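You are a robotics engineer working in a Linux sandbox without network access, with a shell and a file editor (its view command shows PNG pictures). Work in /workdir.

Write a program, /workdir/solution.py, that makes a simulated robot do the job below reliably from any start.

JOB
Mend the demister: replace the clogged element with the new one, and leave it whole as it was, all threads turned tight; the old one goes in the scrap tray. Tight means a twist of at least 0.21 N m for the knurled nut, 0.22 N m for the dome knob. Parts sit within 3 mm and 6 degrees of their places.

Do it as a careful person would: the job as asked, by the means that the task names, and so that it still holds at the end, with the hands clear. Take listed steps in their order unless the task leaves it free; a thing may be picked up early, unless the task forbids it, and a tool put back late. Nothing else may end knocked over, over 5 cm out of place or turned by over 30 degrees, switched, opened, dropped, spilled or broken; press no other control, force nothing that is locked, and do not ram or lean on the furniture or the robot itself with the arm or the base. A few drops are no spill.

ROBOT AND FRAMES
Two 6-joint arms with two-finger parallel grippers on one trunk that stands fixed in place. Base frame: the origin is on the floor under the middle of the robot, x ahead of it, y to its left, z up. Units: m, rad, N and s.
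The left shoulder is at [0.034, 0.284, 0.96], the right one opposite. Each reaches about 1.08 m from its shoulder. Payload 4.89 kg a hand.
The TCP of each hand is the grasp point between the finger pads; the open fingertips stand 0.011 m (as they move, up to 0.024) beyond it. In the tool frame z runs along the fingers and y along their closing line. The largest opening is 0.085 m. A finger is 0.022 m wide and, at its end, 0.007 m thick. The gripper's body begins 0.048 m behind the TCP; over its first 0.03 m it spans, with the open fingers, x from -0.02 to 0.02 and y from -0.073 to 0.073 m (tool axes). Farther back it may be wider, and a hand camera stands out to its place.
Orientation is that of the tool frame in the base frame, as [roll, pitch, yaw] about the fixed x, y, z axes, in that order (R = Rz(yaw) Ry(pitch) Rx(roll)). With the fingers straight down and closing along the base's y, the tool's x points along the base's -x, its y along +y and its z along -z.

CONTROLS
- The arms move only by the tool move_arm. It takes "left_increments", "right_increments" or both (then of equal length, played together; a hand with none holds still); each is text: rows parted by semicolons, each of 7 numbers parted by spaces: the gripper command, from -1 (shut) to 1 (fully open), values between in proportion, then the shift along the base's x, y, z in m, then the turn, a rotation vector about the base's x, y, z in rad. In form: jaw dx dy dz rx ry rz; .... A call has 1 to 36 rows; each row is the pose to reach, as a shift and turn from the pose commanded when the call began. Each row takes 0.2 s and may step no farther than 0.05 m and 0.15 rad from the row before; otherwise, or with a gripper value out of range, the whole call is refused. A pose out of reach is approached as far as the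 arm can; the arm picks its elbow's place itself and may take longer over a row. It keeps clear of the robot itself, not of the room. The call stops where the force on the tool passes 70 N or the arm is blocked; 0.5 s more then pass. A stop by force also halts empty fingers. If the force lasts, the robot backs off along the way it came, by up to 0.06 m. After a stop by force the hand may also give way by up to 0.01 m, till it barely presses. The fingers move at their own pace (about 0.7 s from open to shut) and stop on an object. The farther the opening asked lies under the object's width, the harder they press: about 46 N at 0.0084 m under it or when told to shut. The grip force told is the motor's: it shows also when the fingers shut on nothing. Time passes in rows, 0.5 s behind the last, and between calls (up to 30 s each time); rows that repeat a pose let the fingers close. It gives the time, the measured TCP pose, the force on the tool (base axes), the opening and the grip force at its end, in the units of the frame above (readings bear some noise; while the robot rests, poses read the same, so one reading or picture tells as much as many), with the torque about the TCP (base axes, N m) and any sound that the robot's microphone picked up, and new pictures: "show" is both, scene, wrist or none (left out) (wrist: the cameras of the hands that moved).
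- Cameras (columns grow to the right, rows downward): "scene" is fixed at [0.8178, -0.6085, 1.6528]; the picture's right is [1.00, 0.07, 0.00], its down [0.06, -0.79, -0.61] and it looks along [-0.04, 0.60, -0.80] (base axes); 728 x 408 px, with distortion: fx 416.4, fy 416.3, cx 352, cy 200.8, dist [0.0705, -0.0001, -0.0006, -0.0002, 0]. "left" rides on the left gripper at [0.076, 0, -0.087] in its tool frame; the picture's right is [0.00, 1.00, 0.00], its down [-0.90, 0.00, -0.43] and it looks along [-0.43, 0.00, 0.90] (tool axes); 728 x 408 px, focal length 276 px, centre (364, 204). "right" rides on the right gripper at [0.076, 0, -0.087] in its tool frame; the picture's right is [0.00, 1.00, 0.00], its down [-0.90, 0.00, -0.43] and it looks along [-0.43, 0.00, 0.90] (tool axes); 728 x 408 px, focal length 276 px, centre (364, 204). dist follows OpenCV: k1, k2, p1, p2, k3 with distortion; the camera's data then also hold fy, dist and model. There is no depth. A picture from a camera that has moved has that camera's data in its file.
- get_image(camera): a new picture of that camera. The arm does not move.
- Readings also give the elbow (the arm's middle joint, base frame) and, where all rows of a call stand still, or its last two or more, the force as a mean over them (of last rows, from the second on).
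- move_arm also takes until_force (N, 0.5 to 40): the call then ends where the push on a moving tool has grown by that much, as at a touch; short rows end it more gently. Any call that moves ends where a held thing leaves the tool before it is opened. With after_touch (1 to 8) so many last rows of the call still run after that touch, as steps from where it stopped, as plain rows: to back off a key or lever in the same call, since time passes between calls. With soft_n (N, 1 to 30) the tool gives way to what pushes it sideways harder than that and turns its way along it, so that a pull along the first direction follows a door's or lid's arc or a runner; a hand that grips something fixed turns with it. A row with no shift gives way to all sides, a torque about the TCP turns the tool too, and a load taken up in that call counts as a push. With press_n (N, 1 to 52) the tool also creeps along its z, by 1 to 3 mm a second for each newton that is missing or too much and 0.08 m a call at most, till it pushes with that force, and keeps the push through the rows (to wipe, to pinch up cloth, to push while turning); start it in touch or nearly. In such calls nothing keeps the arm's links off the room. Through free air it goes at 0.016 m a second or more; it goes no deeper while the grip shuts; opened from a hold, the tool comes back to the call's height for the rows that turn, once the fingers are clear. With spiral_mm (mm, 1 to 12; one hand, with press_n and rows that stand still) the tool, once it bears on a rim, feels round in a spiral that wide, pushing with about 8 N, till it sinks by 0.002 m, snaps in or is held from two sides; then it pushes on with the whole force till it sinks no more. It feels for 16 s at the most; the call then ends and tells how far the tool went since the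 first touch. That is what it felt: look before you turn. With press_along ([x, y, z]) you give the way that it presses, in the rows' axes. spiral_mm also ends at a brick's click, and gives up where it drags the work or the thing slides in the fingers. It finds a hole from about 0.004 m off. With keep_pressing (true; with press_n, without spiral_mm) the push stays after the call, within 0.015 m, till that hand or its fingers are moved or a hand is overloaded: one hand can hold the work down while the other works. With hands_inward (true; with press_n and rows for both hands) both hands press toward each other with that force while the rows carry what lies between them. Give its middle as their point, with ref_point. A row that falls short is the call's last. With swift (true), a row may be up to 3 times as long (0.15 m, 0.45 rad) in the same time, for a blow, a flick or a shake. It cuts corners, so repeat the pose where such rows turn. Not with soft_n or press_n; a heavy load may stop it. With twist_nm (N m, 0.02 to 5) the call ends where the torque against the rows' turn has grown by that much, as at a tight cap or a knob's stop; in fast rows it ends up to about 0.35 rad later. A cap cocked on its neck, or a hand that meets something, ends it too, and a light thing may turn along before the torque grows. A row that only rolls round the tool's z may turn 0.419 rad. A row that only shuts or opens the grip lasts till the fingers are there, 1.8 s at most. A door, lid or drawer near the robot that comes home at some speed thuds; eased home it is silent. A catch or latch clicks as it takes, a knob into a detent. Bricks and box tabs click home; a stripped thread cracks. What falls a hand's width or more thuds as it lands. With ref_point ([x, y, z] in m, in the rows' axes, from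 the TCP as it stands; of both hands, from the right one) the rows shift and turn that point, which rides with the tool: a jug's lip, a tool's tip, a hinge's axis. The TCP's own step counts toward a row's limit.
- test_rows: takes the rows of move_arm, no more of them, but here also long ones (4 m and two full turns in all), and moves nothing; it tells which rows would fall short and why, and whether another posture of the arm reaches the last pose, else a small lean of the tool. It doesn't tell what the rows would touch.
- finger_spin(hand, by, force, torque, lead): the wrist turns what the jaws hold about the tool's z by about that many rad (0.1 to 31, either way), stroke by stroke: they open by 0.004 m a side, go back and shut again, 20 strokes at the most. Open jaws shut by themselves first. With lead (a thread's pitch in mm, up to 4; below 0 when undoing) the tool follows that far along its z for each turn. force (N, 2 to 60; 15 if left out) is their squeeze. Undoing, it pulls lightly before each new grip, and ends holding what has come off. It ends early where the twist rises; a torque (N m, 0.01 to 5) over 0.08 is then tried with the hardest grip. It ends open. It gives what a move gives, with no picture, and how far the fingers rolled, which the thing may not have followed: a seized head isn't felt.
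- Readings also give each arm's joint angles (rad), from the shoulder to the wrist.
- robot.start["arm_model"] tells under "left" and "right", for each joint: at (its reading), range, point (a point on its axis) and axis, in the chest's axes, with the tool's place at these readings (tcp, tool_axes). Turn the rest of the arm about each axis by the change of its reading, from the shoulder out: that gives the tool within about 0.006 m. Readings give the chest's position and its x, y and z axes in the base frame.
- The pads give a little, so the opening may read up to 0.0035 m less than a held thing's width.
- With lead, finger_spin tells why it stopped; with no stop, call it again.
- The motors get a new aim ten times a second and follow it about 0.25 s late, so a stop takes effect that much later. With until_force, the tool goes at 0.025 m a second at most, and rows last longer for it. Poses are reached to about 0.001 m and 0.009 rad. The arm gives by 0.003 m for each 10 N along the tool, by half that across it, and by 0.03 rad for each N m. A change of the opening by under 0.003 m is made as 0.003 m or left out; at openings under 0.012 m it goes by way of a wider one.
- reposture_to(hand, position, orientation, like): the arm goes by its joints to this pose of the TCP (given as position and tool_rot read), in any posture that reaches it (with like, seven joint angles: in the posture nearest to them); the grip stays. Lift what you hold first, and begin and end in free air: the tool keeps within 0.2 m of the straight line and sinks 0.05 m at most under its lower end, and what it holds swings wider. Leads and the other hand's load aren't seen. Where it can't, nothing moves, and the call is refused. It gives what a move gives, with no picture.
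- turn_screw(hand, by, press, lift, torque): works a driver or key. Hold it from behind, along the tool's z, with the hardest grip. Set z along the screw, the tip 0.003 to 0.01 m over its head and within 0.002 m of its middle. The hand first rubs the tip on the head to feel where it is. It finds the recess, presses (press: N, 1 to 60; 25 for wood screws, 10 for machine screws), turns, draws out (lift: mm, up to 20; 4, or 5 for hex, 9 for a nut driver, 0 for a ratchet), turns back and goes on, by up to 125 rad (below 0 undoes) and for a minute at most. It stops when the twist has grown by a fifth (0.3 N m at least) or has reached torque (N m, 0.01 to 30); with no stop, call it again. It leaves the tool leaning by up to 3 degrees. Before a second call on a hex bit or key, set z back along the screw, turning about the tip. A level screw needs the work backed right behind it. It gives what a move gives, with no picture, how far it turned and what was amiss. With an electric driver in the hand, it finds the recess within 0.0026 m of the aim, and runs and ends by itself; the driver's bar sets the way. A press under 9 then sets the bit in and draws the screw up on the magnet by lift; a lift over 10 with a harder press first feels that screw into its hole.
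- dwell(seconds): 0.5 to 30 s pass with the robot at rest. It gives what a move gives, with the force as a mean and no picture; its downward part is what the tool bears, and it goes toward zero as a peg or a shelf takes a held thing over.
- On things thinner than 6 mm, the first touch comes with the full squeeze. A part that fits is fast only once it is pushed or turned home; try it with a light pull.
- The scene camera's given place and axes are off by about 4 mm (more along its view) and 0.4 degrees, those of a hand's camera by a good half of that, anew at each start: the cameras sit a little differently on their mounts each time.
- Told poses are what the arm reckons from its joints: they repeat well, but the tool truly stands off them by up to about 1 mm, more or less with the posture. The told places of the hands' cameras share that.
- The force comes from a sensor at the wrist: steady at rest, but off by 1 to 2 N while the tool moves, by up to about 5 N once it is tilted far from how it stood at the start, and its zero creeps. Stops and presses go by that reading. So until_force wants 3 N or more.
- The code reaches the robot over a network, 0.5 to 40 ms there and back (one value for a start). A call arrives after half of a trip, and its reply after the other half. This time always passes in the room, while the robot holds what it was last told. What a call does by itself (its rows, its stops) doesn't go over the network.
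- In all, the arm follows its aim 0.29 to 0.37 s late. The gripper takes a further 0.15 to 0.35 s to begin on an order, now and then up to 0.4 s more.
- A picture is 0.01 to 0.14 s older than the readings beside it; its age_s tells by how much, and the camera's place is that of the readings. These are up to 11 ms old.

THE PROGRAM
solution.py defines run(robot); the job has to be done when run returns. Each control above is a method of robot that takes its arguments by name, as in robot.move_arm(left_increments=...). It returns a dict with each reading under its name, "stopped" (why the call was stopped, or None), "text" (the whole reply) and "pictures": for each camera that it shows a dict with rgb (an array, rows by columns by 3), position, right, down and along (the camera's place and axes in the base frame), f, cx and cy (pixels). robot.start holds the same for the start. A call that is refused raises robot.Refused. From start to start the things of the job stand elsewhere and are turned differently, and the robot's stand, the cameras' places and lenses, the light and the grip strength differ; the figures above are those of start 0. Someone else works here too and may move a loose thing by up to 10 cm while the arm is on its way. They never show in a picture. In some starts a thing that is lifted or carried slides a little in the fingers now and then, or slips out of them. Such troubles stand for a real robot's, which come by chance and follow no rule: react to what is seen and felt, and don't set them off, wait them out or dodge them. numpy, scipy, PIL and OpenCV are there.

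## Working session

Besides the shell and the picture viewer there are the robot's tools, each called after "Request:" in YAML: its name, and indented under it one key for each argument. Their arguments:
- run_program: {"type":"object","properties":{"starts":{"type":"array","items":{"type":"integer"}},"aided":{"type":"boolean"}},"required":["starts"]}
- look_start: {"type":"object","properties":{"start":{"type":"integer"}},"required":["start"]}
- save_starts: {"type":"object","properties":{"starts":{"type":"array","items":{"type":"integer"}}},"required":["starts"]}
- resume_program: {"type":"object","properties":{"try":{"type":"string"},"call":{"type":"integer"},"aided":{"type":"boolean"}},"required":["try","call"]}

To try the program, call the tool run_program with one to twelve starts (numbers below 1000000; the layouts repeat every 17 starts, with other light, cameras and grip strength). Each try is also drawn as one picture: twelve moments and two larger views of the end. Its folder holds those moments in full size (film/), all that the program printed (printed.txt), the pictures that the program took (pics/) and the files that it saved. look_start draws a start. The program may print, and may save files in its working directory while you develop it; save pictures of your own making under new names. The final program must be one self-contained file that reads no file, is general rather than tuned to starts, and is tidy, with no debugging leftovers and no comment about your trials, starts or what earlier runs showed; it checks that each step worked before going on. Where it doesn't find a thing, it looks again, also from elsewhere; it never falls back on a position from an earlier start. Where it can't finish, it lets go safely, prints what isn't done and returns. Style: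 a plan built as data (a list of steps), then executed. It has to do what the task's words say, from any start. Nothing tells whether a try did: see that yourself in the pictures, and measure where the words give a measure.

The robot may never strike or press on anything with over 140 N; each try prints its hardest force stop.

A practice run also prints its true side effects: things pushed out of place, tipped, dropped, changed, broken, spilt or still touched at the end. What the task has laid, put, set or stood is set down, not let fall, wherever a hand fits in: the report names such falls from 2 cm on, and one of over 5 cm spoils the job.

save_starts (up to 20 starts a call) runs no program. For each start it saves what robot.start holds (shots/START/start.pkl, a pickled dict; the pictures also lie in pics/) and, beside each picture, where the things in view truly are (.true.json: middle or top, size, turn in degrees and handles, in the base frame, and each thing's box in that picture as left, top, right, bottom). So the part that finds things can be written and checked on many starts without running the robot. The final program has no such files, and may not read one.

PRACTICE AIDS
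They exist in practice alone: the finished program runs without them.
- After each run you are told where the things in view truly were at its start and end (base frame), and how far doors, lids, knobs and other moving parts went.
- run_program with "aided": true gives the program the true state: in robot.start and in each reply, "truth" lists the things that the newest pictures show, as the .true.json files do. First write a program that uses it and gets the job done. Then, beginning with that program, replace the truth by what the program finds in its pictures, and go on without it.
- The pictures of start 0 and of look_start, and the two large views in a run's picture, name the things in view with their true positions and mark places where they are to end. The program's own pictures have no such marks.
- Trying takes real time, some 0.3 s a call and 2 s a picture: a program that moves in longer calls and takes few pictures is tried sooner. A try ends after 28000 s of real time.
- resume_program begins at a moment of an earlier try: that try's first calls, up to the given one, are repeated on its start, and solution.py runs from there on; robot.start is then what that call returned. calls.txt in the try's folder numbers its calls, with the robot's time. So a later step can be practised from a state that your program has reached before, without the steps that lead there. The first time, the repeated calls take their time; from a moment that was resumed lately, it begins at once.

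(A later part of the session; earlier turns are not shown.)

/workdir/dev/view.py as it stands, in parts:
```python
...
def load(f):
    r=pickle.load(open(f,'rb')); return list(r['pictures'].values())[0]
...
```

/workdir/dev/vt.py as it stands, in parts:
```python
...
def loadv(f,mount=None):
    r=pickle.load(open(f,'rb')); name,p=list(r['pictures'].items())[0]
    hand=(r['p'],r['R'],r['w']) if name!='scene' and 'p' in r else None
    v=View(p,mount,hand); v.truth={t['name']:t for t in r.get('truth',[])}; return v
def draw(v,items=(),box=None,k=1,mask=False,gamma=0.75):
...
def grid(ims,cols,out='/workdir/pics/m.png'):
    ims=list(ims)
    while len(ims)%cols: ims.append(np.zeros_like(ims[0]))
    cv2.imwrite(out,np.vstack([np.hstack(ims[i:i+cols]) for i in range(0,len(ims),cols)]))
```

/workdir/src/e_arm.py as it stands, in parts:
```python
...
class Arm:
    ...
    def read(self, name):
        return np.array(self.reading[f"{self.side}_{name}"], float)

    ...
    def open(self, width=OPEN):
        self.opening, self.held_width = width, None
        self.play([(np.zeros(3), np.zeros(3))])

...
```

Request:
run_program:
  starts: [51,52,54,55,56,57,58,59,60,63,64,65]
  aided: true

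```text
start 51: the program ran to its end; ended at 698 s after 324 calls; force stops 0; side effects: none; picture: runs/015_start51/film.png
truly, at the start (base frame, m): element middle [0.864, -0.068, 0.762], turned 41.0 degrees; filter dome middle [0.764, -0.085, 0.818], turned -45.0 degrees; dome knob middle [0.764, -0.085, 0.878], turned -45.0 degrees; scrap tray top [0.874, -0.232, 0.744], turned -60.0 degrees; fire hose cabinet right door middle [0.533, 0.526, 1.1], turned to 0.0 degrees (shut 0.0, open 100.0)
truly, at the end (base frame, m): element middle [0.763, -0.085, 0.79], turned 18.0 degrees; filter dome middle [0.763, -0.086, 0.818], turned -45.0 degrees; dome knob middle [0.764, -0.085, 0.878], turned 17.0 degrees; clogged element middle [0.869, -0.232, 0.766], turned -90.0 degrees; scrap tray top [0.874, -0.232, 0.744], turned -60.0 degrees; fire hose cabinet right door middle [0.533, 0.526, 1.1], turned to 0.0 degrees (shut 0.0, open 100.0); scrap tray middle [0.874, -0.232, 0.755], turned -60.0 degrees
truly, parts that move: fire hose cabinet right door turns from 0 (shut) to 100 (open) degrees: 0 at the start, 0 to 0 on the way, 0 at the end
Done: draw the left arm back.
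Done: find the demister.
Done: measure the demister.
Done: find the new element and the tray.
Done: unscrew the dome knob.
Done: lift the dome off.
Done: unscrew the knurled nut.
Done: lift the clamp plate off.
Done: put the clogged element in the scrap tray.
Done: fit the new element.
Done: fit the clamp plate.
Done: screw the knurled nut tight.
Done: fit the dome.
Done: screw the dome knob tight.
Done: stand clear.

start 52: the program ran to its end; ended at 677 s after 318 calls; force stops 0; side effects: none; picture: runs/015_start52/film.png
truly, at the start (base frame, m): element middle [0.743, -0.385, 0.762], turned -164.0 degrees; filter dome middle [0.728, -0.191, 0.818], turned -45.0 degrees; dome knob middle [0.728, -0.191, 0.878], turned -45.0 degrees; scrap tray top [0.947, -0.336, 0.744], turned -63.0 degrees; fire hose cabinet right door middle [0.498, 0.42, 1.1], turned to 0.0 degrees (shut 0.0, open 100.0)
truly, at the end (base frame, m): element middle [0.728, -0.19, 0.79], turned -149.0 degrees; filter dome middle [0.728, -0.19, 0.818], turned -45.0 degrees; dome knob middle [0.728, -0.191, 0.878], turned -49.0 degrees; clogged element middle [0.949, -0.331, 0.766], turned -96.0 degrees; scrap tray top [0.947, -0.336, 0.744], turned -63.0 degrees; fire hose cabinet right door middle [0.498, 0.42, 1.1], turned to 0.0 degrees (shut 0.0, open 100.0)
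truly, parts that move: fire hose cabinet right door turns from 0 (shut) to 100 (open) degrees: 0 at the start, 0 to 0 on the way, 0 at the end; blue mailer left inner wall turns from 90 (shut) to 0 (open) degrees: 0 at the start, 0 to 0 on the way, 0 at the end; blue mailer left wall top turns from 90 (shut) to 0 (open) degrees: 0 at the start, 0 to 0 on the way, 0 at the end
Done: draw the left arm back.
Done: find the demister.
Done: measure the demister.
Done: find the new element and the tray.
Done: unscrew the dome knob.
Done: lift the dome off.
Done: unscrew the knurled nut.
Done: lift the clamp plate off.
Done: put the clogged element in the scrap tray.
Done: fit the new element.
Done: fit the clamp plate.
Done: screw the knurled nut tight.
Done: fit the dome.
Done: screw the dome knob tight.
Done: stand clear.

start 54: the program ran to its end; ended at 665 s after 318 calls; force stops 0; side effects: none; picture: runs/015_start54/film.png
truly, at the start (base frame, m): element middle [0.813, -0.215, 0.762], turned 21.0 degrees; filter dome middle [0.764, -0.085, 0.818], turned -45.0 degrees; dome knob middle [0.764, -0.085, 0.878], turned -45.0 degrees; scrap tray top [0.926, -0.364, 0.744], turned -38.0 degrees
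truly, at the end (base frame, m): element middle [0.764, -0.084, 0.79], turned 28.0 degrees; filter dome middle [0.764, -0.084, 0.818], turned -45.0 degrees; dome knob middle [0.764, -0.085, 0.878], turned 96.0 degrees; clogged element middle [0.919, -0.365, 0.766], turned -74.0 degrees; scrap tray top [0.926, -0.364, 0.744], turned -38.0 degrees; fire hose cabinet right door middle [0.533, 0.526, 1.1], turned to 0.0 degrees (shut 0.0, open 100.0)
truly, parts that move: fire hose cabinet right door turns from 0 (shut) to 100 (open) degrees: 0 at the start, 0 to 0 on the way, 0 at the end; blue mailer left inner wall turns from 90 (shut) to 0 (open) degrees: 0 at the start, 0 to 0 on the way, 0 at the end; blue mailer left wall top turns from 90 (shut) to 0 (open) degrees: 0 at the start, 0 to 0 on the way, 0 at the end; blue mailer left outer wall turns from 90 (shut) to 0 (open) degrees: -0 at the start, -0 to -0 on the way, -0 at the end; blue mailer left front ear turns from 90 (shut) to 0 (open) degrees: -0 at the start, -0 to -0 on the way, -0 at the end
Done: draw the left arm back.
Done: find the demister.
Done: measure the demister.
Done: find the new element and the tray.
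Done: unscrew the dome knob.
Done: lift the dome off.
Done: unscrew the knurled nut.
Done: lift the clamp plate off.
Done: put the clogged element in the scrap tray.
Done: fit the new element.
Done: fit the clamp plate.
Done: screw the knurled nut tight.
Done: fit the dome.
Done: screw the dome knob tight.
Done: stand clear.

start 55: the program ran to its end; ended at 705 s after 342 calls; force stops 0; side effects: none; picture: runs/015_start55/film.png
truly, at the start (base frame, m): element middle [0.645, -0.217, 0.762], turned 14.0 degrees; filter dome middle [0.764, -0.156, 0.818], turned -45.0 degrees; dome knob middle [0.764, -0.156, 0.878], turned -45.0 degrees; scrap tray top [0.856, -0.298, 0.744], turned 117.0 degrees; fire hose cabinet right door middle [0.533, 0.455, 1.1], turned to 0.0 degrees (shut 0.0, open 100.0)
truly, at the end (base frame, m): element middle [0.764, -0.156, 0.79], turned 13.0 degrees; filter dome middle [0.764, -0.155, 0.818], turned -50.0 degrees; dome knob middle [0.764, -0.156, 0.878], turned 15.0 degrees; clogged element middle [0.86, -0.31, 0.766], turned -90.0 degrees; scrap tray top [0.856, -0.297, 0.744], turned 117.0 degrees; fire hose cabinet right door middle [0.533, 0.455, 1.1], turned to 0.0 degrees (shut 0.0, open 100.0); scrap tray middle [0.856, -0.297, 0.755], turned 117.0 degrees; demister leaflet middle [1.005, -0.093, 0.873], turned -29.0 degrees
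truly, parts that move: fire hose cabinet right door turns from 0 (shut) to 100 (open) degrees: 0 at the start, 0 to 0 on the way, 0 at the end
Done: draw the left arm back.
Done: find the demister.
Done: measure the demister.
Done: find the new element and the tray.
Done: unscrew the dome knob.
Done: lift the dome off.
Done: unscrew the knurled nut.
Done: lift the clamp plate off.
Done: put the clogged element in the scrap tray.
Done: fit the new element.
Done: fit the clamp plate.
The knurled nut: it slipped out of the fingers; looking for it.
Done: screw the knurled nut tight.
Done: fit the dome.
Done: screw the dome knob tight.
Done: stand clear.

start 56: the program ran to its end; ended at 730 s after 344 calls; force stops 0; side effects: none; picture: runs/015_start56/film.png
truly, at the start (base frame, m): element middle [0.657, -0.131, 0.762], turned -56.0 degrees; filter dome middle [0.764, -0.085, 0.818], turned -45.0 degrees; dome knob middle [0.764, -0.085, 0.878], turned -45.0 degrees; scrap tray top [1.0, -0.226, 0.744], turned 123.0 degrees; fire hose cabinet right door middle [0.533, 0.526, 1.1], turned to 0.0 degrees (shut 0.0, open 100.0)
truly, at the end (base frame, m): element middle [0.764, -0.086, 0.79], turned -55.0 degrees; filter dome middle [0.765, -0.084, 0.818], turned -45.0 degrees; dome knob middle [0.764, -0.085, 0.878], turned 79.0 degrees; clogged element middle [1.001, -0.228, 0.766], turned -90.0 degrees; scrap tray top [1.0, -0.226, 0.744], turned 123.0 degrees; fire hose cabinet right door middle [0.533, 0.526, 1.1], turned to 0.0 degrees (shut 0.0, open 100.0)
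truly, parts that move: fire hose cabinet right door turns from 0 (shut) to 100 (open) degrees: 0 at the start, 0 to 0 on the way, 0 at the end; blue mailer left inner wall turns from 90 (shut) to 0 (open) degrees: 0 at the start, 0 to 0 on the way, 0 at the end; blue mailer left wall top turns from 90 (shut) to 0 (open) degrees: 0 at the start, 0 to 0 on the way, 0 at the end
Done: draw the left arm back.
Done: find the demister.
Done: measure the demister.
Done: find the new element and the tray.
Done: unscrew the dome knob.
The dome: it slipped out of the fingers; looking for it.
Done: lift the dome off.
Done: unscrew the knurled nut.
Done: lift the clamp plate off.
The clogged element: it slipped out of the fingers; looking for it.
Done: put the clogged element in the scrap tray.
Done: fit the new element.
Done: fit the clamp plate.
Done: screw the knurled nut tight.
Done: fit the dome.
Done: screw the dome knob tight.
Done: stand clear.

start 57: the program ran to its end; ended at 663 s after 318 calls; force stops 0; side effects: none; picture: runs/015_start57/film.png
truly, at the start (base frame, m): element middle [0.681, -0.218, 0.762], turned 124.0 degrees; filter dome middle [0.728, -0.12, 0.818], turned -45.0 degrees; dome knob middle [0.728, -0.12, 0.878], turned -45.0 degrees; scrap tray top [0.925, -0.356, 0.744], turned -15.0 degrees; fire hose cabinet right door middle [0.498, 0.491, 1.1], turned to 0.0 degrees (shut 0.0, open 100.0)
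truly, at the end (base frame, m): element middle [0.728, -0.121, 0.79], turned 123.0 degrees; filter dome middle [0.728, -0.12, 0.818], turned -45.0 degrees; dome knob middle [0.728, -0.12, 0.878], turned 52.0 degrees; clogged element middle [0.923, -0.358, 0.766], turned -21.0 degrees; scrap tray top [0.926, -0.356, 0.744], turned -15.0 degrees; fire hose cabinet right door middle [0.498, 0.491, 1.1], turned to 0.0 degrees (shut 0.0, open 100.0)
truly, parts that move: fire hose cabinet right door turns from 0 (shut) to 100 (open) degrees: 0 at the start, 0 to 0 on the way, 0 at the end; blue mailer left inner wall turns from 90 (shut) to 0 (open) degrees: 0 at the start, 0 to 0 on the way, 0 at the end; blue mailer left wall top turns from 90 (shut) to 0 (open) degrees: 0 at the start, 0 to 0 on the way, 0 at the end; blue mailer left outer wall turns from 90 (shut) to 0 (open) degrees: -0 at the start, -0 to -0 on the way, -0 at the end; blue mailer left front ear turns from 90 (shut) to 0 (open) degrees: -0 at the start, -0 to -0 on the way, -0 at the end; blue mailer left back ear turns from 90 (shut) to 0 (open) degrees: 0 at the start, 0 to 0 on the way, 0 at the end
Done: draw the left arm back.
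Done: find the demister.
Done: measure the demister.
Done: find the new element and the tray.
Done: unscrew the dome knob.
Done: lift the dome off.
Done: unscrew the knurled nut.
Done: lift the clamp plate off.
Done: put the clogged element in the scrap tray.
Done: fit the new element.
Done: fit the clamp plate.
Done: screw the knurled nut tight.
Done: fit the dome.
Done: screw the dome knob tight.
Done: stand clear.

start 58: the program ran to its end; ended at 193 s after 100 calls; force stops 0; side effects: none; picture: runs/015_start58/film.png
truly, at the start (base frame, m): element middle [0.698, -0.164, 0.762], turned -166.0 degrees; filter dome middle [0.799, -0.12, 0.818], turned -45.0 degrees; dome knob middle [0.799, -0.12, 0.878], turned -45.0 degrees; scrap tray top [0.918, -0.348, 0.744], turned -35.0 degrees; fire hose cabinet right door middle [0.568, 0.491, 1.1], turned to 0.0 degrees (shut 0.0, open 100.0); scrap tray middle [0.918, -0.348, 0.755], turned -35.0 degrees
truly, at the end (base frame, m): element middle [0.698, -0.164, 0.762], turned -166.0 degrees; clamp plate middle [0.799, -0.12, 0.819], turned -45.0 degrees; filter dome middle [0.804, -0.271, 0.79], turned -60.0 degrees; knurled nut middle [0.799, -0.12, 0.833], turned -45.0 degrees; dome knob middle [0.685, -0.035, 0.75], turned -141.0 degrees; clogged element middle [0.799, -0.12, 0.79], turned -45.0 degrees; scrap tray top [0.918, -0.348, 0.744], turned -35.0 degrees; fire hose cabinet right door middle [0.568, 0.491, 1.1], turned to 0.0 degrees (shut 0.0, open 100.0); demister leaflet middle [0.993, 0.019, 0.873], turned -65.0 degrees; scrap tray middle [0.918, -0.348, 0.755], turned -35.0 degrees
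truly, parts that move: fire hose cabinet right door turns from 0 (shut) to 100 (open) degrees: 0 at the start, 0 to 0 on the way, 0 at the end
Done: draw the left arm back.
Done: find the demister.
Done: measure the demister.
Done: find the new element and the tray.
Done: unscrew the dome knob.
Done: lift the dome off.
Stopped: the knurled nut was not found. Not done: unscrew the knurled nut; lift the clamp plate off; put the clogged element in the scrap tray; fit the new element; fit the clamp plate; screw the knurled nut tight; fit the dome; screw the dome knob tight; stand clear.

start 59: the program ran to its end; ended at 641 s after 318 calls; force stops 0; side effects: none; picture: runs/015_start59/film.png
truly, at the start (base frame, m): element middle [0.699, -0.133, 0.762], turned 55.0 degrees; filter dome middle [0.799, -0.05, 0.818], turned -45.0 degrees; dome knob middle [0.799, -0.05, 0.878], turned -45.0 degrees; scrap tray top [0.95, -0.168, 0.744], turned 2.0 degrees; fire hose cabinet right door middle [0.569, 0.561, 1.1], turned to 0.0 degrees (shut 0.0, open 100.0)
truly, at the end (base frame, m): element middle [0.799, -0.05, 0.79], turned 54.0 degrees; filter dome middle [0.799, -0.051, 0.818], turned -45.0 degrees; dome knob middle [0.799, -0.05, 0.878], turned 22.0 degrees; clogged element middle [0.957, -0.17, 0.766], turned -6.0 degrees; scrap tray top [0.951, -0.168, 0.744], turned 2.0 degrees; fire hose cabinet right door middle [0.569, 0.561, 1.1], turned to 0.0 degrees (shut 0.0, open 100.0); scrap tray middle [0.951, -0.168, 0.755], turned 2.0 degrees
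truly, parts that move: fire hose cabinet right door turns from 0 (shut) to 100 (open) degrees: 0 at the start, 0 to 0 on the way, 0 at the end
Done: draw the left arm back.
Done: find the demister.
Done: measure the demister.
Done: find the new element and the tray.
Done: unscrew the dome knob.
Done: lift the dome off.
Done: unscrew the knurled nut.
Done: lift the clamp plate off.
Done: put the clogged element in the scrap tray.
Done: fit the new element.
Done: fit the clamp plate.
Done: screw the knurled nut tight.
Done: fit the dome.
Done: screw the dome knob tight.
Done: stand clear.

start 60: the program ran to its end; ended at 668 s after 320 calls; force stops 0; side effects: none; picture: runs/015_start60/film.png
truly, at the start (base frame, m): element middle [0.839, -0.303, 0.762], turned -105.0 degrees; filter dome middle [0.764, -0.156, 0.818], turned -45.0 degrees; dome knob middle [0.764, -0.156, 0.878], turned -45.0 degrees; scrap tray top [0.967, -0.386, 0.744], turned -29.0 degrees; fire hose cabinet right door middle [0.533, 0.455, 1.1], turned to 0.0 degrees (shut 0.0, open 100.0)
truly, at the end (base frame, m): element middle [0.763, -0.156, 0.79], turned -102.0 degrees; filter dome middle [0.764, -0.155, 0.818], turned -51.0 degrees; dome knob middle [0.764, -0.156, 0.878], turned 15.0 degrees; clogged element middle [0.967, -0.384, 0.766], turned -74.0 degrees; scrap tray top [0.967, -0.386, 0.744], turned -29.0 degrees; fire hose cabinet right door middle [0.533, 0.455, 1.1], turned to 0.0 degrees (shut 0.0, open 100.0)
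truly, parts that move: fire hose cabinet right door turns from 0 (shut) to 100 (open) degrees: 0 at the start, 0 to 0 on the way, 0 at the end; blue mailer left inner wall turns from 90 (shut) to 0 (open) degrees: 0 at the start, 0 to 0 on the way, 0 at the end; blue mailer left wall top turns from 90 (shut) to 0 (open) degrees: 0 at the start, 0 to 0 on the way, 0 at the end; blue mailer left outer wall turns from 90 (shut) to 0 (open) degrees: -0 at the start, -0 to -0 on the way, -0 at the end; blue mailer left back ear turns from 90 (shut) to 0 (open) degrees: 0 at the start, 0 to 0 on the way, 0 at the end; blue mailer left front ear turns from 90 (shut) to 0 (open) degrees: -0 at the start, -0 to -0 on the way, -0 at the end
Done: draw the left arm back.
Done: find the demister.
Done: measure the demister.
Done: find the new element and the tray.
Done: unscrew the dome knob.
Done: lift the dome off.
Done: unscrew the knurled nut.
Done: lift the clamp plate off.
Done: put the clogged element in the scrap tray.
Done: fit the new element.
Done: fit the clamp plate.
Done: screw the knurled nut tight.
Done: fit the dome.
Done: screw the dome knob tight.
Done: stand clear.

start 63: the program ran to its end; ended at 667 s after 322 calls; force stops 0; side effects: none; picture: runs/015_start63/film.png
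truly, at the start (base frame, m): element middle [0.678, -0.164, 0.762], turned 49.0 degrees; filter dome middle [0.799, -0.12, 0.818], turned -45.0 degrees; dome knob middle [0.799, -0.12, 0.878], turned -45.0 degrees; scrap tray top [1.013, -0.297, 0.744], turned -64.0 degrees; fire hose cabinet right door middle [0.569, 0.491, 1.1], turned to 0.0 degrees (shut 0.0, open 100.0)
truly, at the end (base frame, m): element middle [0.8, -0.12, 0.79], turned 50.0 degrees; filter dome middle [0.798, -0.12, 0.818], turned -45.0 degrees; dome knob middle [0.799, -0.12, 0.878], turned 81.0 degrees; clogged element middle [1.02, -0.292, 0.766], turned -89.0 degrees; scrap tray top [1.014, -0.297, 0.744], turned -64.0 degrees; fire hose cabinet right door middle [0.569, 0.491, 1.1], turned to 0.0 degrees (shut 0.0, open 100.0)
truly, parts that move: fire hose cabinet right door turns from 0 (shut) to 100 (open) degrees: 0 at the start, 0 to 0 on the way, 0 at the end; blue mailer left inner wall turns from 90 (shut) to 0 (open) degrees: 0 at the start, 0 to 0 on the way, 0 at the end; blue mailer left wall top turns from 90 (shut) to 0 (open) degrees: 0 at the start, 0 to 0 on the way, 0 at the end; blue mailer left outer wall turns from 90 (shut) to 0 (open) degrees: -0 at the start, -0 to -0 on the way, -0 at the end
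Done: draw the left arm back.
Done: find the demister.
Done: measure the demister.
Done: find the new element and the tray.
Done: unscrew the dome knob.
Done: lift the dome off.
Done: unscrew the knurled nut.
Done: lift the clamp plate off.
Done: put the clogged element in the scrap tray.
Done: fit the new element.
Done: fit the clamp plate.
Done: screw the knurled nut tight.
Done: fit the dome.
Done: screw the dome knob tight.
Done: stand clear.

start 64: the program ran to its end; ended at 683 s after 318 calls; force stops 0; side effects: none; picture: runs/015_start64/film.png
truly, at the start (base frame, m): element middle [0.896, -0.037, 0.762], turned -156.0 degrees; filter dome middle [0.764, -0.085, 0.818], turned -45.0 degrees; dome knob middle [0.764, -0.085, 0.878], turned -45.0 degrees; scrap tray top [0.929, -0.245, 0.744], turned 77.0 degrees; fire hose cabinet right door middle [0.533, 0.526, 1.1], turned to 0.0 degrees (shut 0.0, open 100.0)
truly, at the end (base frame, m): element middle [0.763, -0.085, 0.79], turned -170.0 degrees; filter dome middle [0.764, -0.086, 0.818], turned -45.0 degrees; dome knob middle [0.764, -0.085, 0.878], turned -8.0 degrees; clogged element middle [0.931, -0.249, 0.766], turned -15.0 degrees; scrap tray top [0.929, -0.245, 0.744], turned 77.0 degrees; fire hose cabinet right door middle [0.533, 0.526, 1.1], turned to 0.0 degrees (shut 0.0, open 100.0); scrap tray middle [0.929, -0.245, 0.755], turned 77.0 degrees
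truly, parts that move: fire hose cabinet right door turns from 0 (shut) to 100 (open) degrees: 0 at the start, 0 to 0 on the way, 0 at the end; blue mailer left inner wall turns from 90 (shut) to 0 (open) degrees: 0 at the start, 0 to 0 on the way, 0 at the end
Done: draw the left arm back.
Done: find the demister.
Done: measure the demister.
Done: find the new element and the tray.
Done: unscrew the dome knob.
Done: lift the dome off.
Done: unscrew the knurled nut.
Done: lift the clamp plate off.
Done: put the clogged element in the scrap tray.
Done: fit the new element.
Done: fit the clamp plate.
Done: screw the knurled nut tight.
Done: fit the dome.
Done: screw the dome knob tight.
Done: stand clear.

start 65: the program ran to its end; ended at 652 s after 316 calls; force stops 0; side effects: none; picture: runs/015_start65/film.png
truly, at the start (base frame, m): element middle [0.737, -0.256, 0.762], turned -48.0 degrees; filter dome middle [0.764, -0.085, 0.818], turned -45.0 degrees; dome knob middle [0.764, -0.085, 0.878], turned -45.0 degrees; scrap tray top [1.016, -0.3, 0.744], turned -8.0 degrees; fire hose cabinet right door middle [0.533, 0.526, 1.1], turned to 0.0 degrees (shut 0.0, open 100.0)
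truly, at the end (base frame, m): element middle [0.763, -0.085, 0.79], turned -33.0 degrees; filter dome middle [0.763, -0.084, 0.818], turned -45.0 degrees; dome knob middle [0.764, -0.085, 0.878], turned 80.0 degrees; clogged element middle [1.014, -0.297, 0.766], turned -14.0 degrees; scrap tray top [1.016, -0.3, 0.744], turned -8.0 degrees; fire hose cabinet right door middle [0.533, 0.526, 1.1], turned to 0.0 degrees (shut 0.0, open 100.0)
truly, parts that move: fire hose cabinet right door turns from 0 (shut) to 100 (open) degrees: 0 at the start, 0 to 0 on the way, 0 at the end; blue mailer left inner wall turns from 90 (shut) to 0 (open) degrees: 0 at the start, 0 to 0 on the way, 0 at the end; blue mailer left wall top turns from 90 (shut) to 0 (open) degrees: 0 at the start, 0 to 0 on the way, 0 at the end; blue mailer left outer wall turns from 90 (shut) to 0 (open) degrees: -0 at the start, -0 to -0 on the way, -0 at the end; blue mailer left back ear turns from 90 (shut) to 0 (open) degrees: 0 at the start, 0 to 0 on the way, 0 at the end; blue mailer left front ear turns from 90 (shut) to 0 (open) degrees: -0 at the start, -0 to -0 on the way, -0 at the end; blue mailer left lid wing turns from 90 (shut) to 0 (open) degrees: 0 at the start, 0 to 0 on the way, 0 at the end
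Done: draw the left arm back.
Done: find the demister.
Done: measure the demister.
Done: find the new element and the tray.
Done: unscrew the dome knob.
Done: lift the dome off.
Done: unscrew the knurled nut.
Done: lift the clamp plate off.
Done: put the clogged element in the scrap tray.
Done: fit the new element.
Done: fit the clamp plate.
Done: screw the knurled nut tight.
Done: fit the dome.
Done: screw the dome knob tight.
Done: stand clear.
```

```bash
cd /workdir; for s in 55 56; do echo == $s; grep -B7 -A12 "DROPPED" runs/015_start$s/log.txt | sed -E 's/rt[0-9]+ //' | cut -c1-250; done; echo == 58; sed -n '/==== STEP 6/,$p' runs/015_start58/log.txt | cut -c1-200 | head -12
```

```text
== 55
       fit foot [ 0.5415 -0.0522  0.7405] axis [0. 0. 1.] support 0.82
#221 t422 open<shut<grasp<take  p[0.5418, -0.0527, 0.7679] q6 0.04 F[0.8, -0.2, 0.8] Tz 0.02 w 0.0285 g43 
#222 t424 move<take<transfer  p[0.5416, -0.0519, 0.9291] q6 0.04 F[0.7, -0.2, -0.2] Tz -0.01 w 0.0285 g43 
#223 PIC right look<check_hold<take<transfer | knurled nut [0.543, -0.052, 0.909] tilt 0 yaw -147.0
       fit foot [ 0.542  -0.0526  0.9023] axis [-0.0001 -0.      1.    ] support 0.94
       fit foot [ 0.5423 -0.0525  0.9021] axis [-0.0138 -0.0057  0.9999] support 0.89
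#224 t426 move<travel<lower_on_stud<mount_part  p[0.6128, -0.0855, 0.9288] q6 -0.92 F[0.4, -0.3, 0.7] Tz 0.00 w 0.0000 g35 heard: thud / stopped in row 9 (right hand): the held thing left the tool; the commanded pose is now the measured one
!!!! DROPPED ('it slipped out of the fingers',) move<travel<lower_on_stud<mount_part
#225 PIC scene _dropped<move<travel<lower_on_stud | knurled nut [0.595, -0.076, 0.747] tilt 0 yaw -106.0
#226 PIC right _dropped<move<travel<lower_on_stud | 
#227 t428 open<transfer  p[0.6129, -0.0858, 0.9285] q6 -0.92 F[0.0, 0.0, 0.7] Tz 0.00 w 0.0448 g0 
#228 PIC right look<other_views<seek<take | 
       best_place [ 0.5948 -0.0775  0.7405] 0.87
#229 t432 move<travel<reach_for<take  p[0.5943, -0.0775, 0.8174] q6 -2.39 F[0.4, -0.5, 0.9] Tz 0.01 w 0.0448 g0 
#230 PIC right look<reach_for<take<transfer | 
       best_place [ 0.5958 -0.0765  0.7405] 0.84
       fit foot [ 0.5957 -0.0767  0.7405] axis [0. 0. 1.] support 0.82
#231 t435 feel<reach_for<take<transfer {'until_force': 5.0} p[0.5954, -0.0771, 0.7676] q6 -2.39 F[0.5, -0.6, 0.9] Tz 0.00 w 0.0448 g0 
#232 PIC right look<reach_for<take<transfer | 
       best_place [ 0.5957 -0.0767  0.7405] 0.75
== 56
       fit foot [ 0.7624 -0.0861  0.7666] axis [0. 0. 1.] support 0.89
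#70 t151 feel<reach_for<take<transfer {'until_force': 5.0} p[0.7625, -0.0859, 0.8724] q6 -2.87 F[0.4, -0.1, 0.1] Tz 0.01 w 0.0564 g0 
#71 PIC right look<reach_for<take<transfer | 
       best_place [ 0.7624 -0.0861  0.7666] 0.77
       fit foot [ 0.7626 -0.0862  0.7666] axis [0. 0. 1.] support 0.80
#72 t153 open<shut<grasp<take  p[0.7625, -0.0858, 0.8724] q6 -2.87 F[0.6, 0.0, 0.0] Tz 0.01 w 0.0384 g46 
#73 t156 feel<take<transfer {'until_force': 15.0} p[0.7627, -0.0858, 0.9181] q6 -2.87 F[0.4, -0.4, -0.8] Tz -0.01 w 0.0064 g2 stopped in row 8 (right hand): the held thing left the tool; the commanded pose is now the measured one
!!!! DROPPED ('it slipped out of the fingers',) feel<take<transfer
#74 PIC scene _dropped<feel<take<transfer | filter dome [0.763, -0.085, 0.818] tilt 0 yaw -45.0
#75 PIC right _dropped<feel<take<transfer | 
#76 t157 open<transfer  p[0.7628, -0.0859, 0.9183] q6 -2.87 F[0.4, -0.3, -0.8] Tz -0.01 w 0.0564 g0 
#77 t159 move<travel<seek_on_stud<take  p[0.7629, -0.0859, 1.0049] q6 -2.87 F[0.0, -0.1, -0.9] Tz 0.01 w 0.0564 g0 
#78 PIC right look<seek_on_stud<take<transfer | 
       best_place [ 0.7619 -0.0863  0.7666] 0.83
       fit foot [ 0.7618 -0.0857  0.7666] axis [0. 0. 1.] support 0.83
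#79 t160 move<travel<reach_for<take  p[0.7624, -0.086, 0.9222] q6 -2.87 F[0.4, -0.3, 0.2] Tz 0.02 w 0.0564 g0 
#80 PIC right look<reach_for<take<transfer | 
       best_place [ 0.7628 -0.0857  0.7666] 0.76
       fit foot [ 0.7622 -0.0861  0.7666] axis [0. 0. 1.] support 0.89
#81 t163 feel<reach_for<take<transfer {'until_force': 5.0} p[0.7624, -0.0862, 0.8723] q6 -2.87 F[0.3, -0.5, -0.4] Tz 0.01 w 0.0564 g0 
--
       fit foot [ 0.762  -0.0863  0.7666] axis [0. 0. 1.] support 0.89
#164 t324 feel<reach_for<take<transfer {'until_force': 5.0} p[0.7621, -0.0862, 0.8036] q6 2.88 F[1.6, -1.7, 2.9] Tz 0.20 w 0.0680 g0 
#165 PIC right look<reach_for<take<transfer | 
       best_place [ 0.762  -0.0863  0.7666] 0.68
       fit foot [ 0.762  -0.0861  0.7666] axis [0. 0. 1.] support 0.80
#166 t327 open<shut<grasp<take  p[0.762, -0.0862, 0.8036] q6 2.88 F[1.7, -2.0, 2.9] Tz 0.21 w 0.0508 g45 
#167 t330 feel<take<transfer {'until_force': 15.0} p[0.762, -0.0862, 0.8741] q6 2.88 F[2.0, -1.9, 1.7] Tz 0.22 w 0.0348 g2 stopped in row 13 (right hand): the held thing left the tool; the commanded pose is now the measured one
!!!! DROPPED ('it slipped out of the fingers',) feel<take<transfer
#168 PIC scene _dropped<feel<take<transfer | clogged element [0.764, -0.084, 0.79] tilt 0 yaw -46.0
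#169 PIC right _dropped<feel<take<transfer | 
#170 t332 open<transfer  p[0.7621, -0.0863, 0.8743] q6 2.88 F[2.0, -1.7, 1.6] Tz 0.21 w 0.0684 g0 
#171 t333 move<travel<seek_on_stud<take  p[0.7623, -0.086, 0.9355] q6 2.88 F[1.7, -1.7, 1.7] Tz 0.20 w 0.0684 g0 
#172 PIC right look<seek_on_stud<take<transfer | 
       best_place [ 0.7623 -0.0845  0.7666] 0.89
       fit foot [ 0.7626 -0.0854  0.7666] axis [0. 0. 1.] support 0.91
#173 t335 move<travel<reach_for<take  p[0.7623, -0.0852, 0.8536] q6 2.88 F[1.9, -1.6, 2.5] Tz 0.23 w 0.0684 g0 
#174 PIC right look<reach_for<take<transfer | 
       best_place [ 0.7636 -0.0854  0.7666] 0.82
       fit foot [ 0.7629 -0.0855  0.7666] axis [0. 0. 1.] support 0.90
#175 t338 feel<reach_for<take<transfer {'until_force': 5.0} p[0.7629, -0.085, 0.8039] q6 2.88 F[1.7, -1.7, 2.8] Tz 0.22 w 0.0684 g0 
== 58
==== STEP 6 unscrew the knurled nut call 83
#84 t164 rt366 move<travel<reach_for<take  p[0.7995, -0.12, 0.9038] q6 -1.33 F[-0.1, 0.4, 0.7] Tz -0.01 w 0.0452 g0 
#85 PIC right look<reach_for<take<transfer | 
       best_place [ 0.8001 -0.1199  0.8261] 0.67
       fit foot [ 0.8    -0.1205  0.8261] axis [0. 0. 1.] support 0.88
#86 t167 rt370 feel<reach_for<take<transfer {'until_force': 5.0} p[0.799, -0.1202, 0.8533] q6 -1.33 F[0.1, 0.1, 1.0] Tz 0.00 w 0.0452 g0 
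#87 PIC right look<reach_for<take<transfer | 
       best_place [ 0.8002 -0.123   0.8261] 0.40
#88 t168 rt372 move<reach_for<take<transfer  p[0.7989, -0.1203, 0.9034] q6 -1.33 F[0.5, 0.0, -0.2] Tz -0.01 w 0.0452 g0 
#89 PIC right look<other_views<seek<reach_for | 
       best_place None 0.00
#90 t172 rt378 move<travel<other_views<seek  p[0.7246, -0.1506, 1.0998] q6 0.00 F[0.2, 0.5, -0.2] Tz -0.02 w 0.0452 g0 
```

```bash
cd /workdir && for d in runs/015_*; do echo "$d g=$(grep -m1 'open<shut' $d/log.txt | grep -o ' g[0-9]*') spins: $(grep 'spin<' $d/log.txt | sed -E "s/.*'torque': ([0-9.]+).*fingers rolled: ([-0-9.]+)(.*)/\1:\2\3/; s# / strokes: [0-9]+##; s# / stopped: the twist.*#+#" | tr '\n' ' ') spirals: $(grep -c '^#.*spiral<' $d/log.txt) rt $(tail -1 $d/log.txt | grep -o 'rt[0-9]*')"; done
```

```text
runs/015_start51 g= g34 spins: 0.12:2.758+ 0.36:0.0+ 0.12:2.758+ 0.36:0.157+  spirals: 4 rt rt1538
runs/015_start52 g= g36 spins: 0.12:4.922+ 0.36:0.0+ 0.12:2.705+ 0.36:0.122+  spirals: 1 rt rt1476
runs/015_start54 g= g41 spins: 0.12:2.705+ 0.36:0.14+ 0.12:2.705+ 0.36:0.0+  spirals: 1 rt rt1433
runs/015_start55 g= g43 spins: 0.12:2.705+ 0.36:0.0+ 0.12:2.705+ 0.36:0.0+  spirals: 2 rt rt1545
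runs/015_start56 g= g46 spins: 0.12:2.67+ 0.36:0.506+ 0.12:2.67+ 0.36:0.0+  spirals: 3 rt rt1613
runs/015_start57 g= g45 spins: 0.12:2.723+ 0.36:0.0+ 0.12:2.723+ 0.36:0.14+  spirals: 1 rt rt1464
runs/015_start58 g= g42 spins:  spirals: 0 rt rt409
runs/015_start59 g= g43 spins: 0.12:2.74+ 0.36:0.14+ 0.12:2.74+ 0.36:0.017+  spirals: 0 rt rt1516
runs/015_start60 g= g44 spins: 0.12:2.723+ 0.36:0.0+ 0.12:2.74+ 0.36:0.0+  spirals: 3 rt rt1576
runs/015_start63 g= g39 spins: 0.12:2.758+ 0.36:0.14+ 0.12:2.74+ 0.36:0.0+  spirals: 1 rt rt1562
runs/015_start64 g= g44 spins: 0.12:2.67+ 0.36:0.0+ 0.12:2.688+ 0.36:0.0+  spirals: 1 rt rt1504
runs/015_start65 g= g37 spins: 0.12:2.74+ 0.36:0.14+ 0.12:2.74+ 0.36:0.0+  spirals: 0 rt rt1535
```

```bash
cd /workdir && cat > dev/t12.py <<'EOF'
exec(open('/workdir/dev/vt.py').read())
ims=[]
for f in sys.argv[1:]:
    r=pickle.load(open(f,'rb')); v=loadv(f,r['mount']); ims.append(draw(v,gamma=1.0))
grid(ims,2)
EOF
python dev/t12.py runs/015_start58/v085.pkl runs/015_start58/v087.pkl; for d in runs/015_*; do awk -v d=$d '/^#[0-9]+ PIC/{w=$1" "$4} /STEP/{st=$3} /best_place/{m=$NF; if (m<0.66 && w ~ /reach_for|release/) print d, "step",st, w, "merit", m} /fit foot/{s=$NF; if (s<0.7 && w ~ /reach_for|release/) print d,"step",st, w, "support", s}' $d/log.txt; done
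```

```text
runs/015_start51 step 6 #87 look<reach_for<take<transfer merit 0.59
runs/015_start51 step 13 #277 look<reach_for<take<transfer support 0.69
runs/015_start54 step 6 #87 look<reach_for<take<transfer merit 0.65
runs/015_start55 step 7 #137 look<reach_for<take<transfer support 0.59
runs/015_start55 step 11 #212 look<reach_for<take<transfer merit 0.00
runs/015_start55 step 11 #214 look<other_views<seek<reach_for merit 0.59
runs/015_start56 step 6 #98 look<reach_for<take<transfer merit 0.52
runs/015_start58 step 6 #87 look<reach_for<take<transfer merit 0.40
runs/015_start58 step 6 #89 look<other_views<seek<reach_for merit 0.00
runs/015_start58 step 6 #91 look<other_views<seek<reach_for merit 0.40
runs/015_start58 step 6 #93 look<other_views<seek<reach_for merit 0.52
runs/015_start58 step 6 #96 look<other_views<seek<reach_for merit 0.37
runs/015_start58 step 6 #99 look<other_views<seek<reach_for merit 0.40
runs/015_start59 step 6 #87 look<reach_for<take<transfer merit 0.57
runs/015_start64 step 6 #86 look<reach_for<take<transfer merit 0.61
```

View /workdir/pics/m.png

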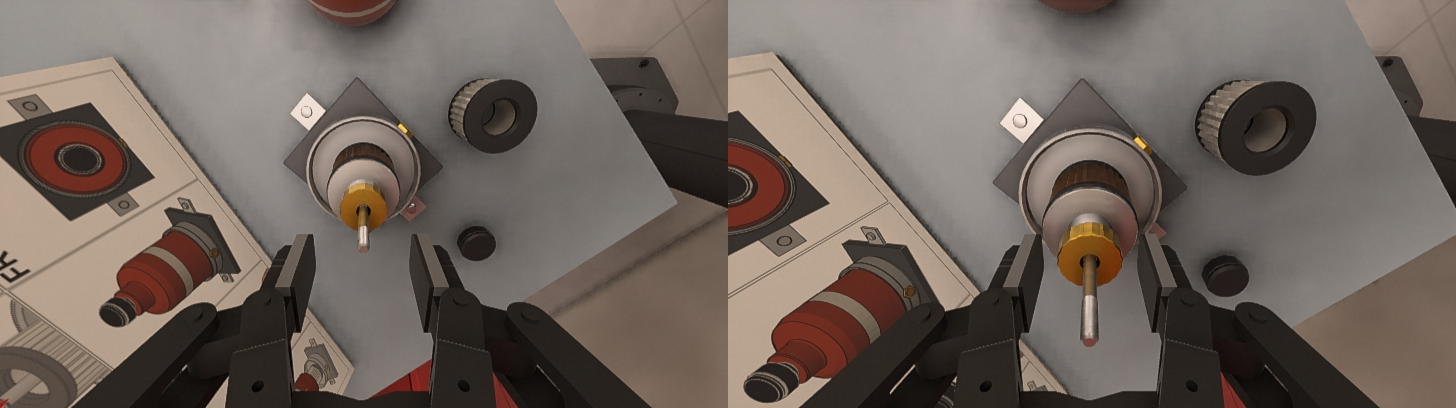

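```bash
cd /workdir && sed -n '/==== STEP 11/,/DROPPED/p' runs/015_start55/log.txt | cut -c1-200 | head -20; grep -h "knurled nut \[" runs/015_start55/log.txt | cut -c1-150; python dev/t12.py runs/015_start55/v212.pkl runs/015_start55/v214.pkl runs/015_start55/v006.pkl runs/015_start55/v015.pkl
```

```text
==== STEP 11 screw the knurled nut tight call 208
#209 t407 rt876 move<travel<reach_for<take  p[0.5547, -0.1065, 0.8176] q6 -0.32 F[0.4, -0.5, 0.6] Tz 0.00 w 0.0455 g0 
#210 PIC right look<reach_for<take<transfer | knurled nut [0.553, -0.102, 0.747] tilt 0 yaw -147.0
       best_place [ 0.5535 -0.1063  0.7405] 0.89
       fit foot [ 0.5531 -0.1058  0.7405] axis [0. 0. 1.] support 0.91
#211 t410 rt881 feel<reach_for<take<transfer {'until_force': 5.0} p[0.5528, -0.1065, 0.7678] q6 -0.32 F[0.4, -0.4, 1.0] Tz 0.01 w 0.0455 g0 
#212 PIC right look<reach_for<take<transfer | knurled nut [0.542, -0.051, 0.747] tilt 0 yaw -148.0
       best_place None 0.00
#213 t411 rt885 move<reach_for<take<transfer  p[0.553, -0.1064, 0.8182] q6 -0.32 F[0.9, -0.2, 0.3] Tz -0.02 w 0.0455 g0 
#214 PIC right look<other_views<seek<reach_for | 
       best_place [ 0.5411 -0.0538  0.7405] 0.59
#215 t414 rt890 move<travel<other_views<seek  p[0.4855, -0.1489, 1.1004] q6 0.00 F[0.4, -0.5, 0.6] Tz -0.01 w 0.0455 g0 
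#216 PIC right look<other_views<seek<reach_for | 
       best_place [ 0.5431 -0.0518  0.7405] 0.81
#217 t417 rt896 move<travel<reach_for<take  p[0.5435, -0.0521, 0.8181] q6 0.04 F[0.8, -0.4, 1.1] Tz 0.01 w 0.0455 g0 
#218 PIC right look<reach_for<take<transfer | 
       best_place [ 0.5421 -0.0518  0.7405] 0.90
       fit foot [ 0.5418 -0.052   0.7405] axis [0. 0. 1.] support 0.93
#219 t420 rt902 feel<reach_for<take<transfer {'until_force': 5.0} p[0.5418, -0.0527, 0.7679] q6 0.04 F[0.8, -0.3, 0.9] Tz 0.02 w 0.0455 g0 
#220 PIC right look<reach_for<take<transfer | 
#84 PIC right look<reach_for<take<transfer | clamp plate [0.764, -0.156, 0.819] tilt 0 yaw -45.0; knurled nut [0.764, -0.156, 0.833] tilt 0 yaw -45.0
#125 PIC right look<check_hold<take<transfer | clamp plate [0.764, -0.156, 0.819] tilt 0 yaw -44.0; knurled nut [0.764, -0.156, 0.908] tilt 0 yaw -158
#127 PIC right look<check_hold<carry<park | knurled nut [0.554, -0.106, 0.907] tilt 0 yaw -147.0
#129 PIC right look<check_hold<set_down<park | knurled nut [0.553, -0.106, 0.773] tilt 0 yaw -147.0
#133 PIC right look<release<set_down<park | knurled nut [0.553, -0.106, 0.747] tilt 0 yaw -147.0
#210 PIC right look<reach_for<take<transfer | knurled nut [0.553, -0.102, 0.747] tilt 0 yaw -147.0
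#212 PIC right look<reach_for<take<transfer | knurled nut [0.542, -0.051, 0.747] tilt 0 yaw -148.0
#223 PIC right look<check_hold<take<transfer | knurled nut [0.543, -0.052, 0.909] tilt 0 yaw -147.0
#225 PIC scene _dropped<move<travel<lower_on_stud | knurled nut [0.595, -0.076, 0.747] tilt 0 yaw -106.0
#235 PIC right look<check_hold<take<transfer | knurled nut [0.595, -0.077, 0.908] tilt 0 yaw -105.0
#238 PIC right look<check_hold<lower_on_stud<mount_part | knurled nut [0.763, -0.155, 0.898] tilt 2 yaw -86.0
#276 PIC right look<release<mount_part<transfer | knurled nut [0.764, -0.156, 0.833] tilt 0 yaw -107.0
```

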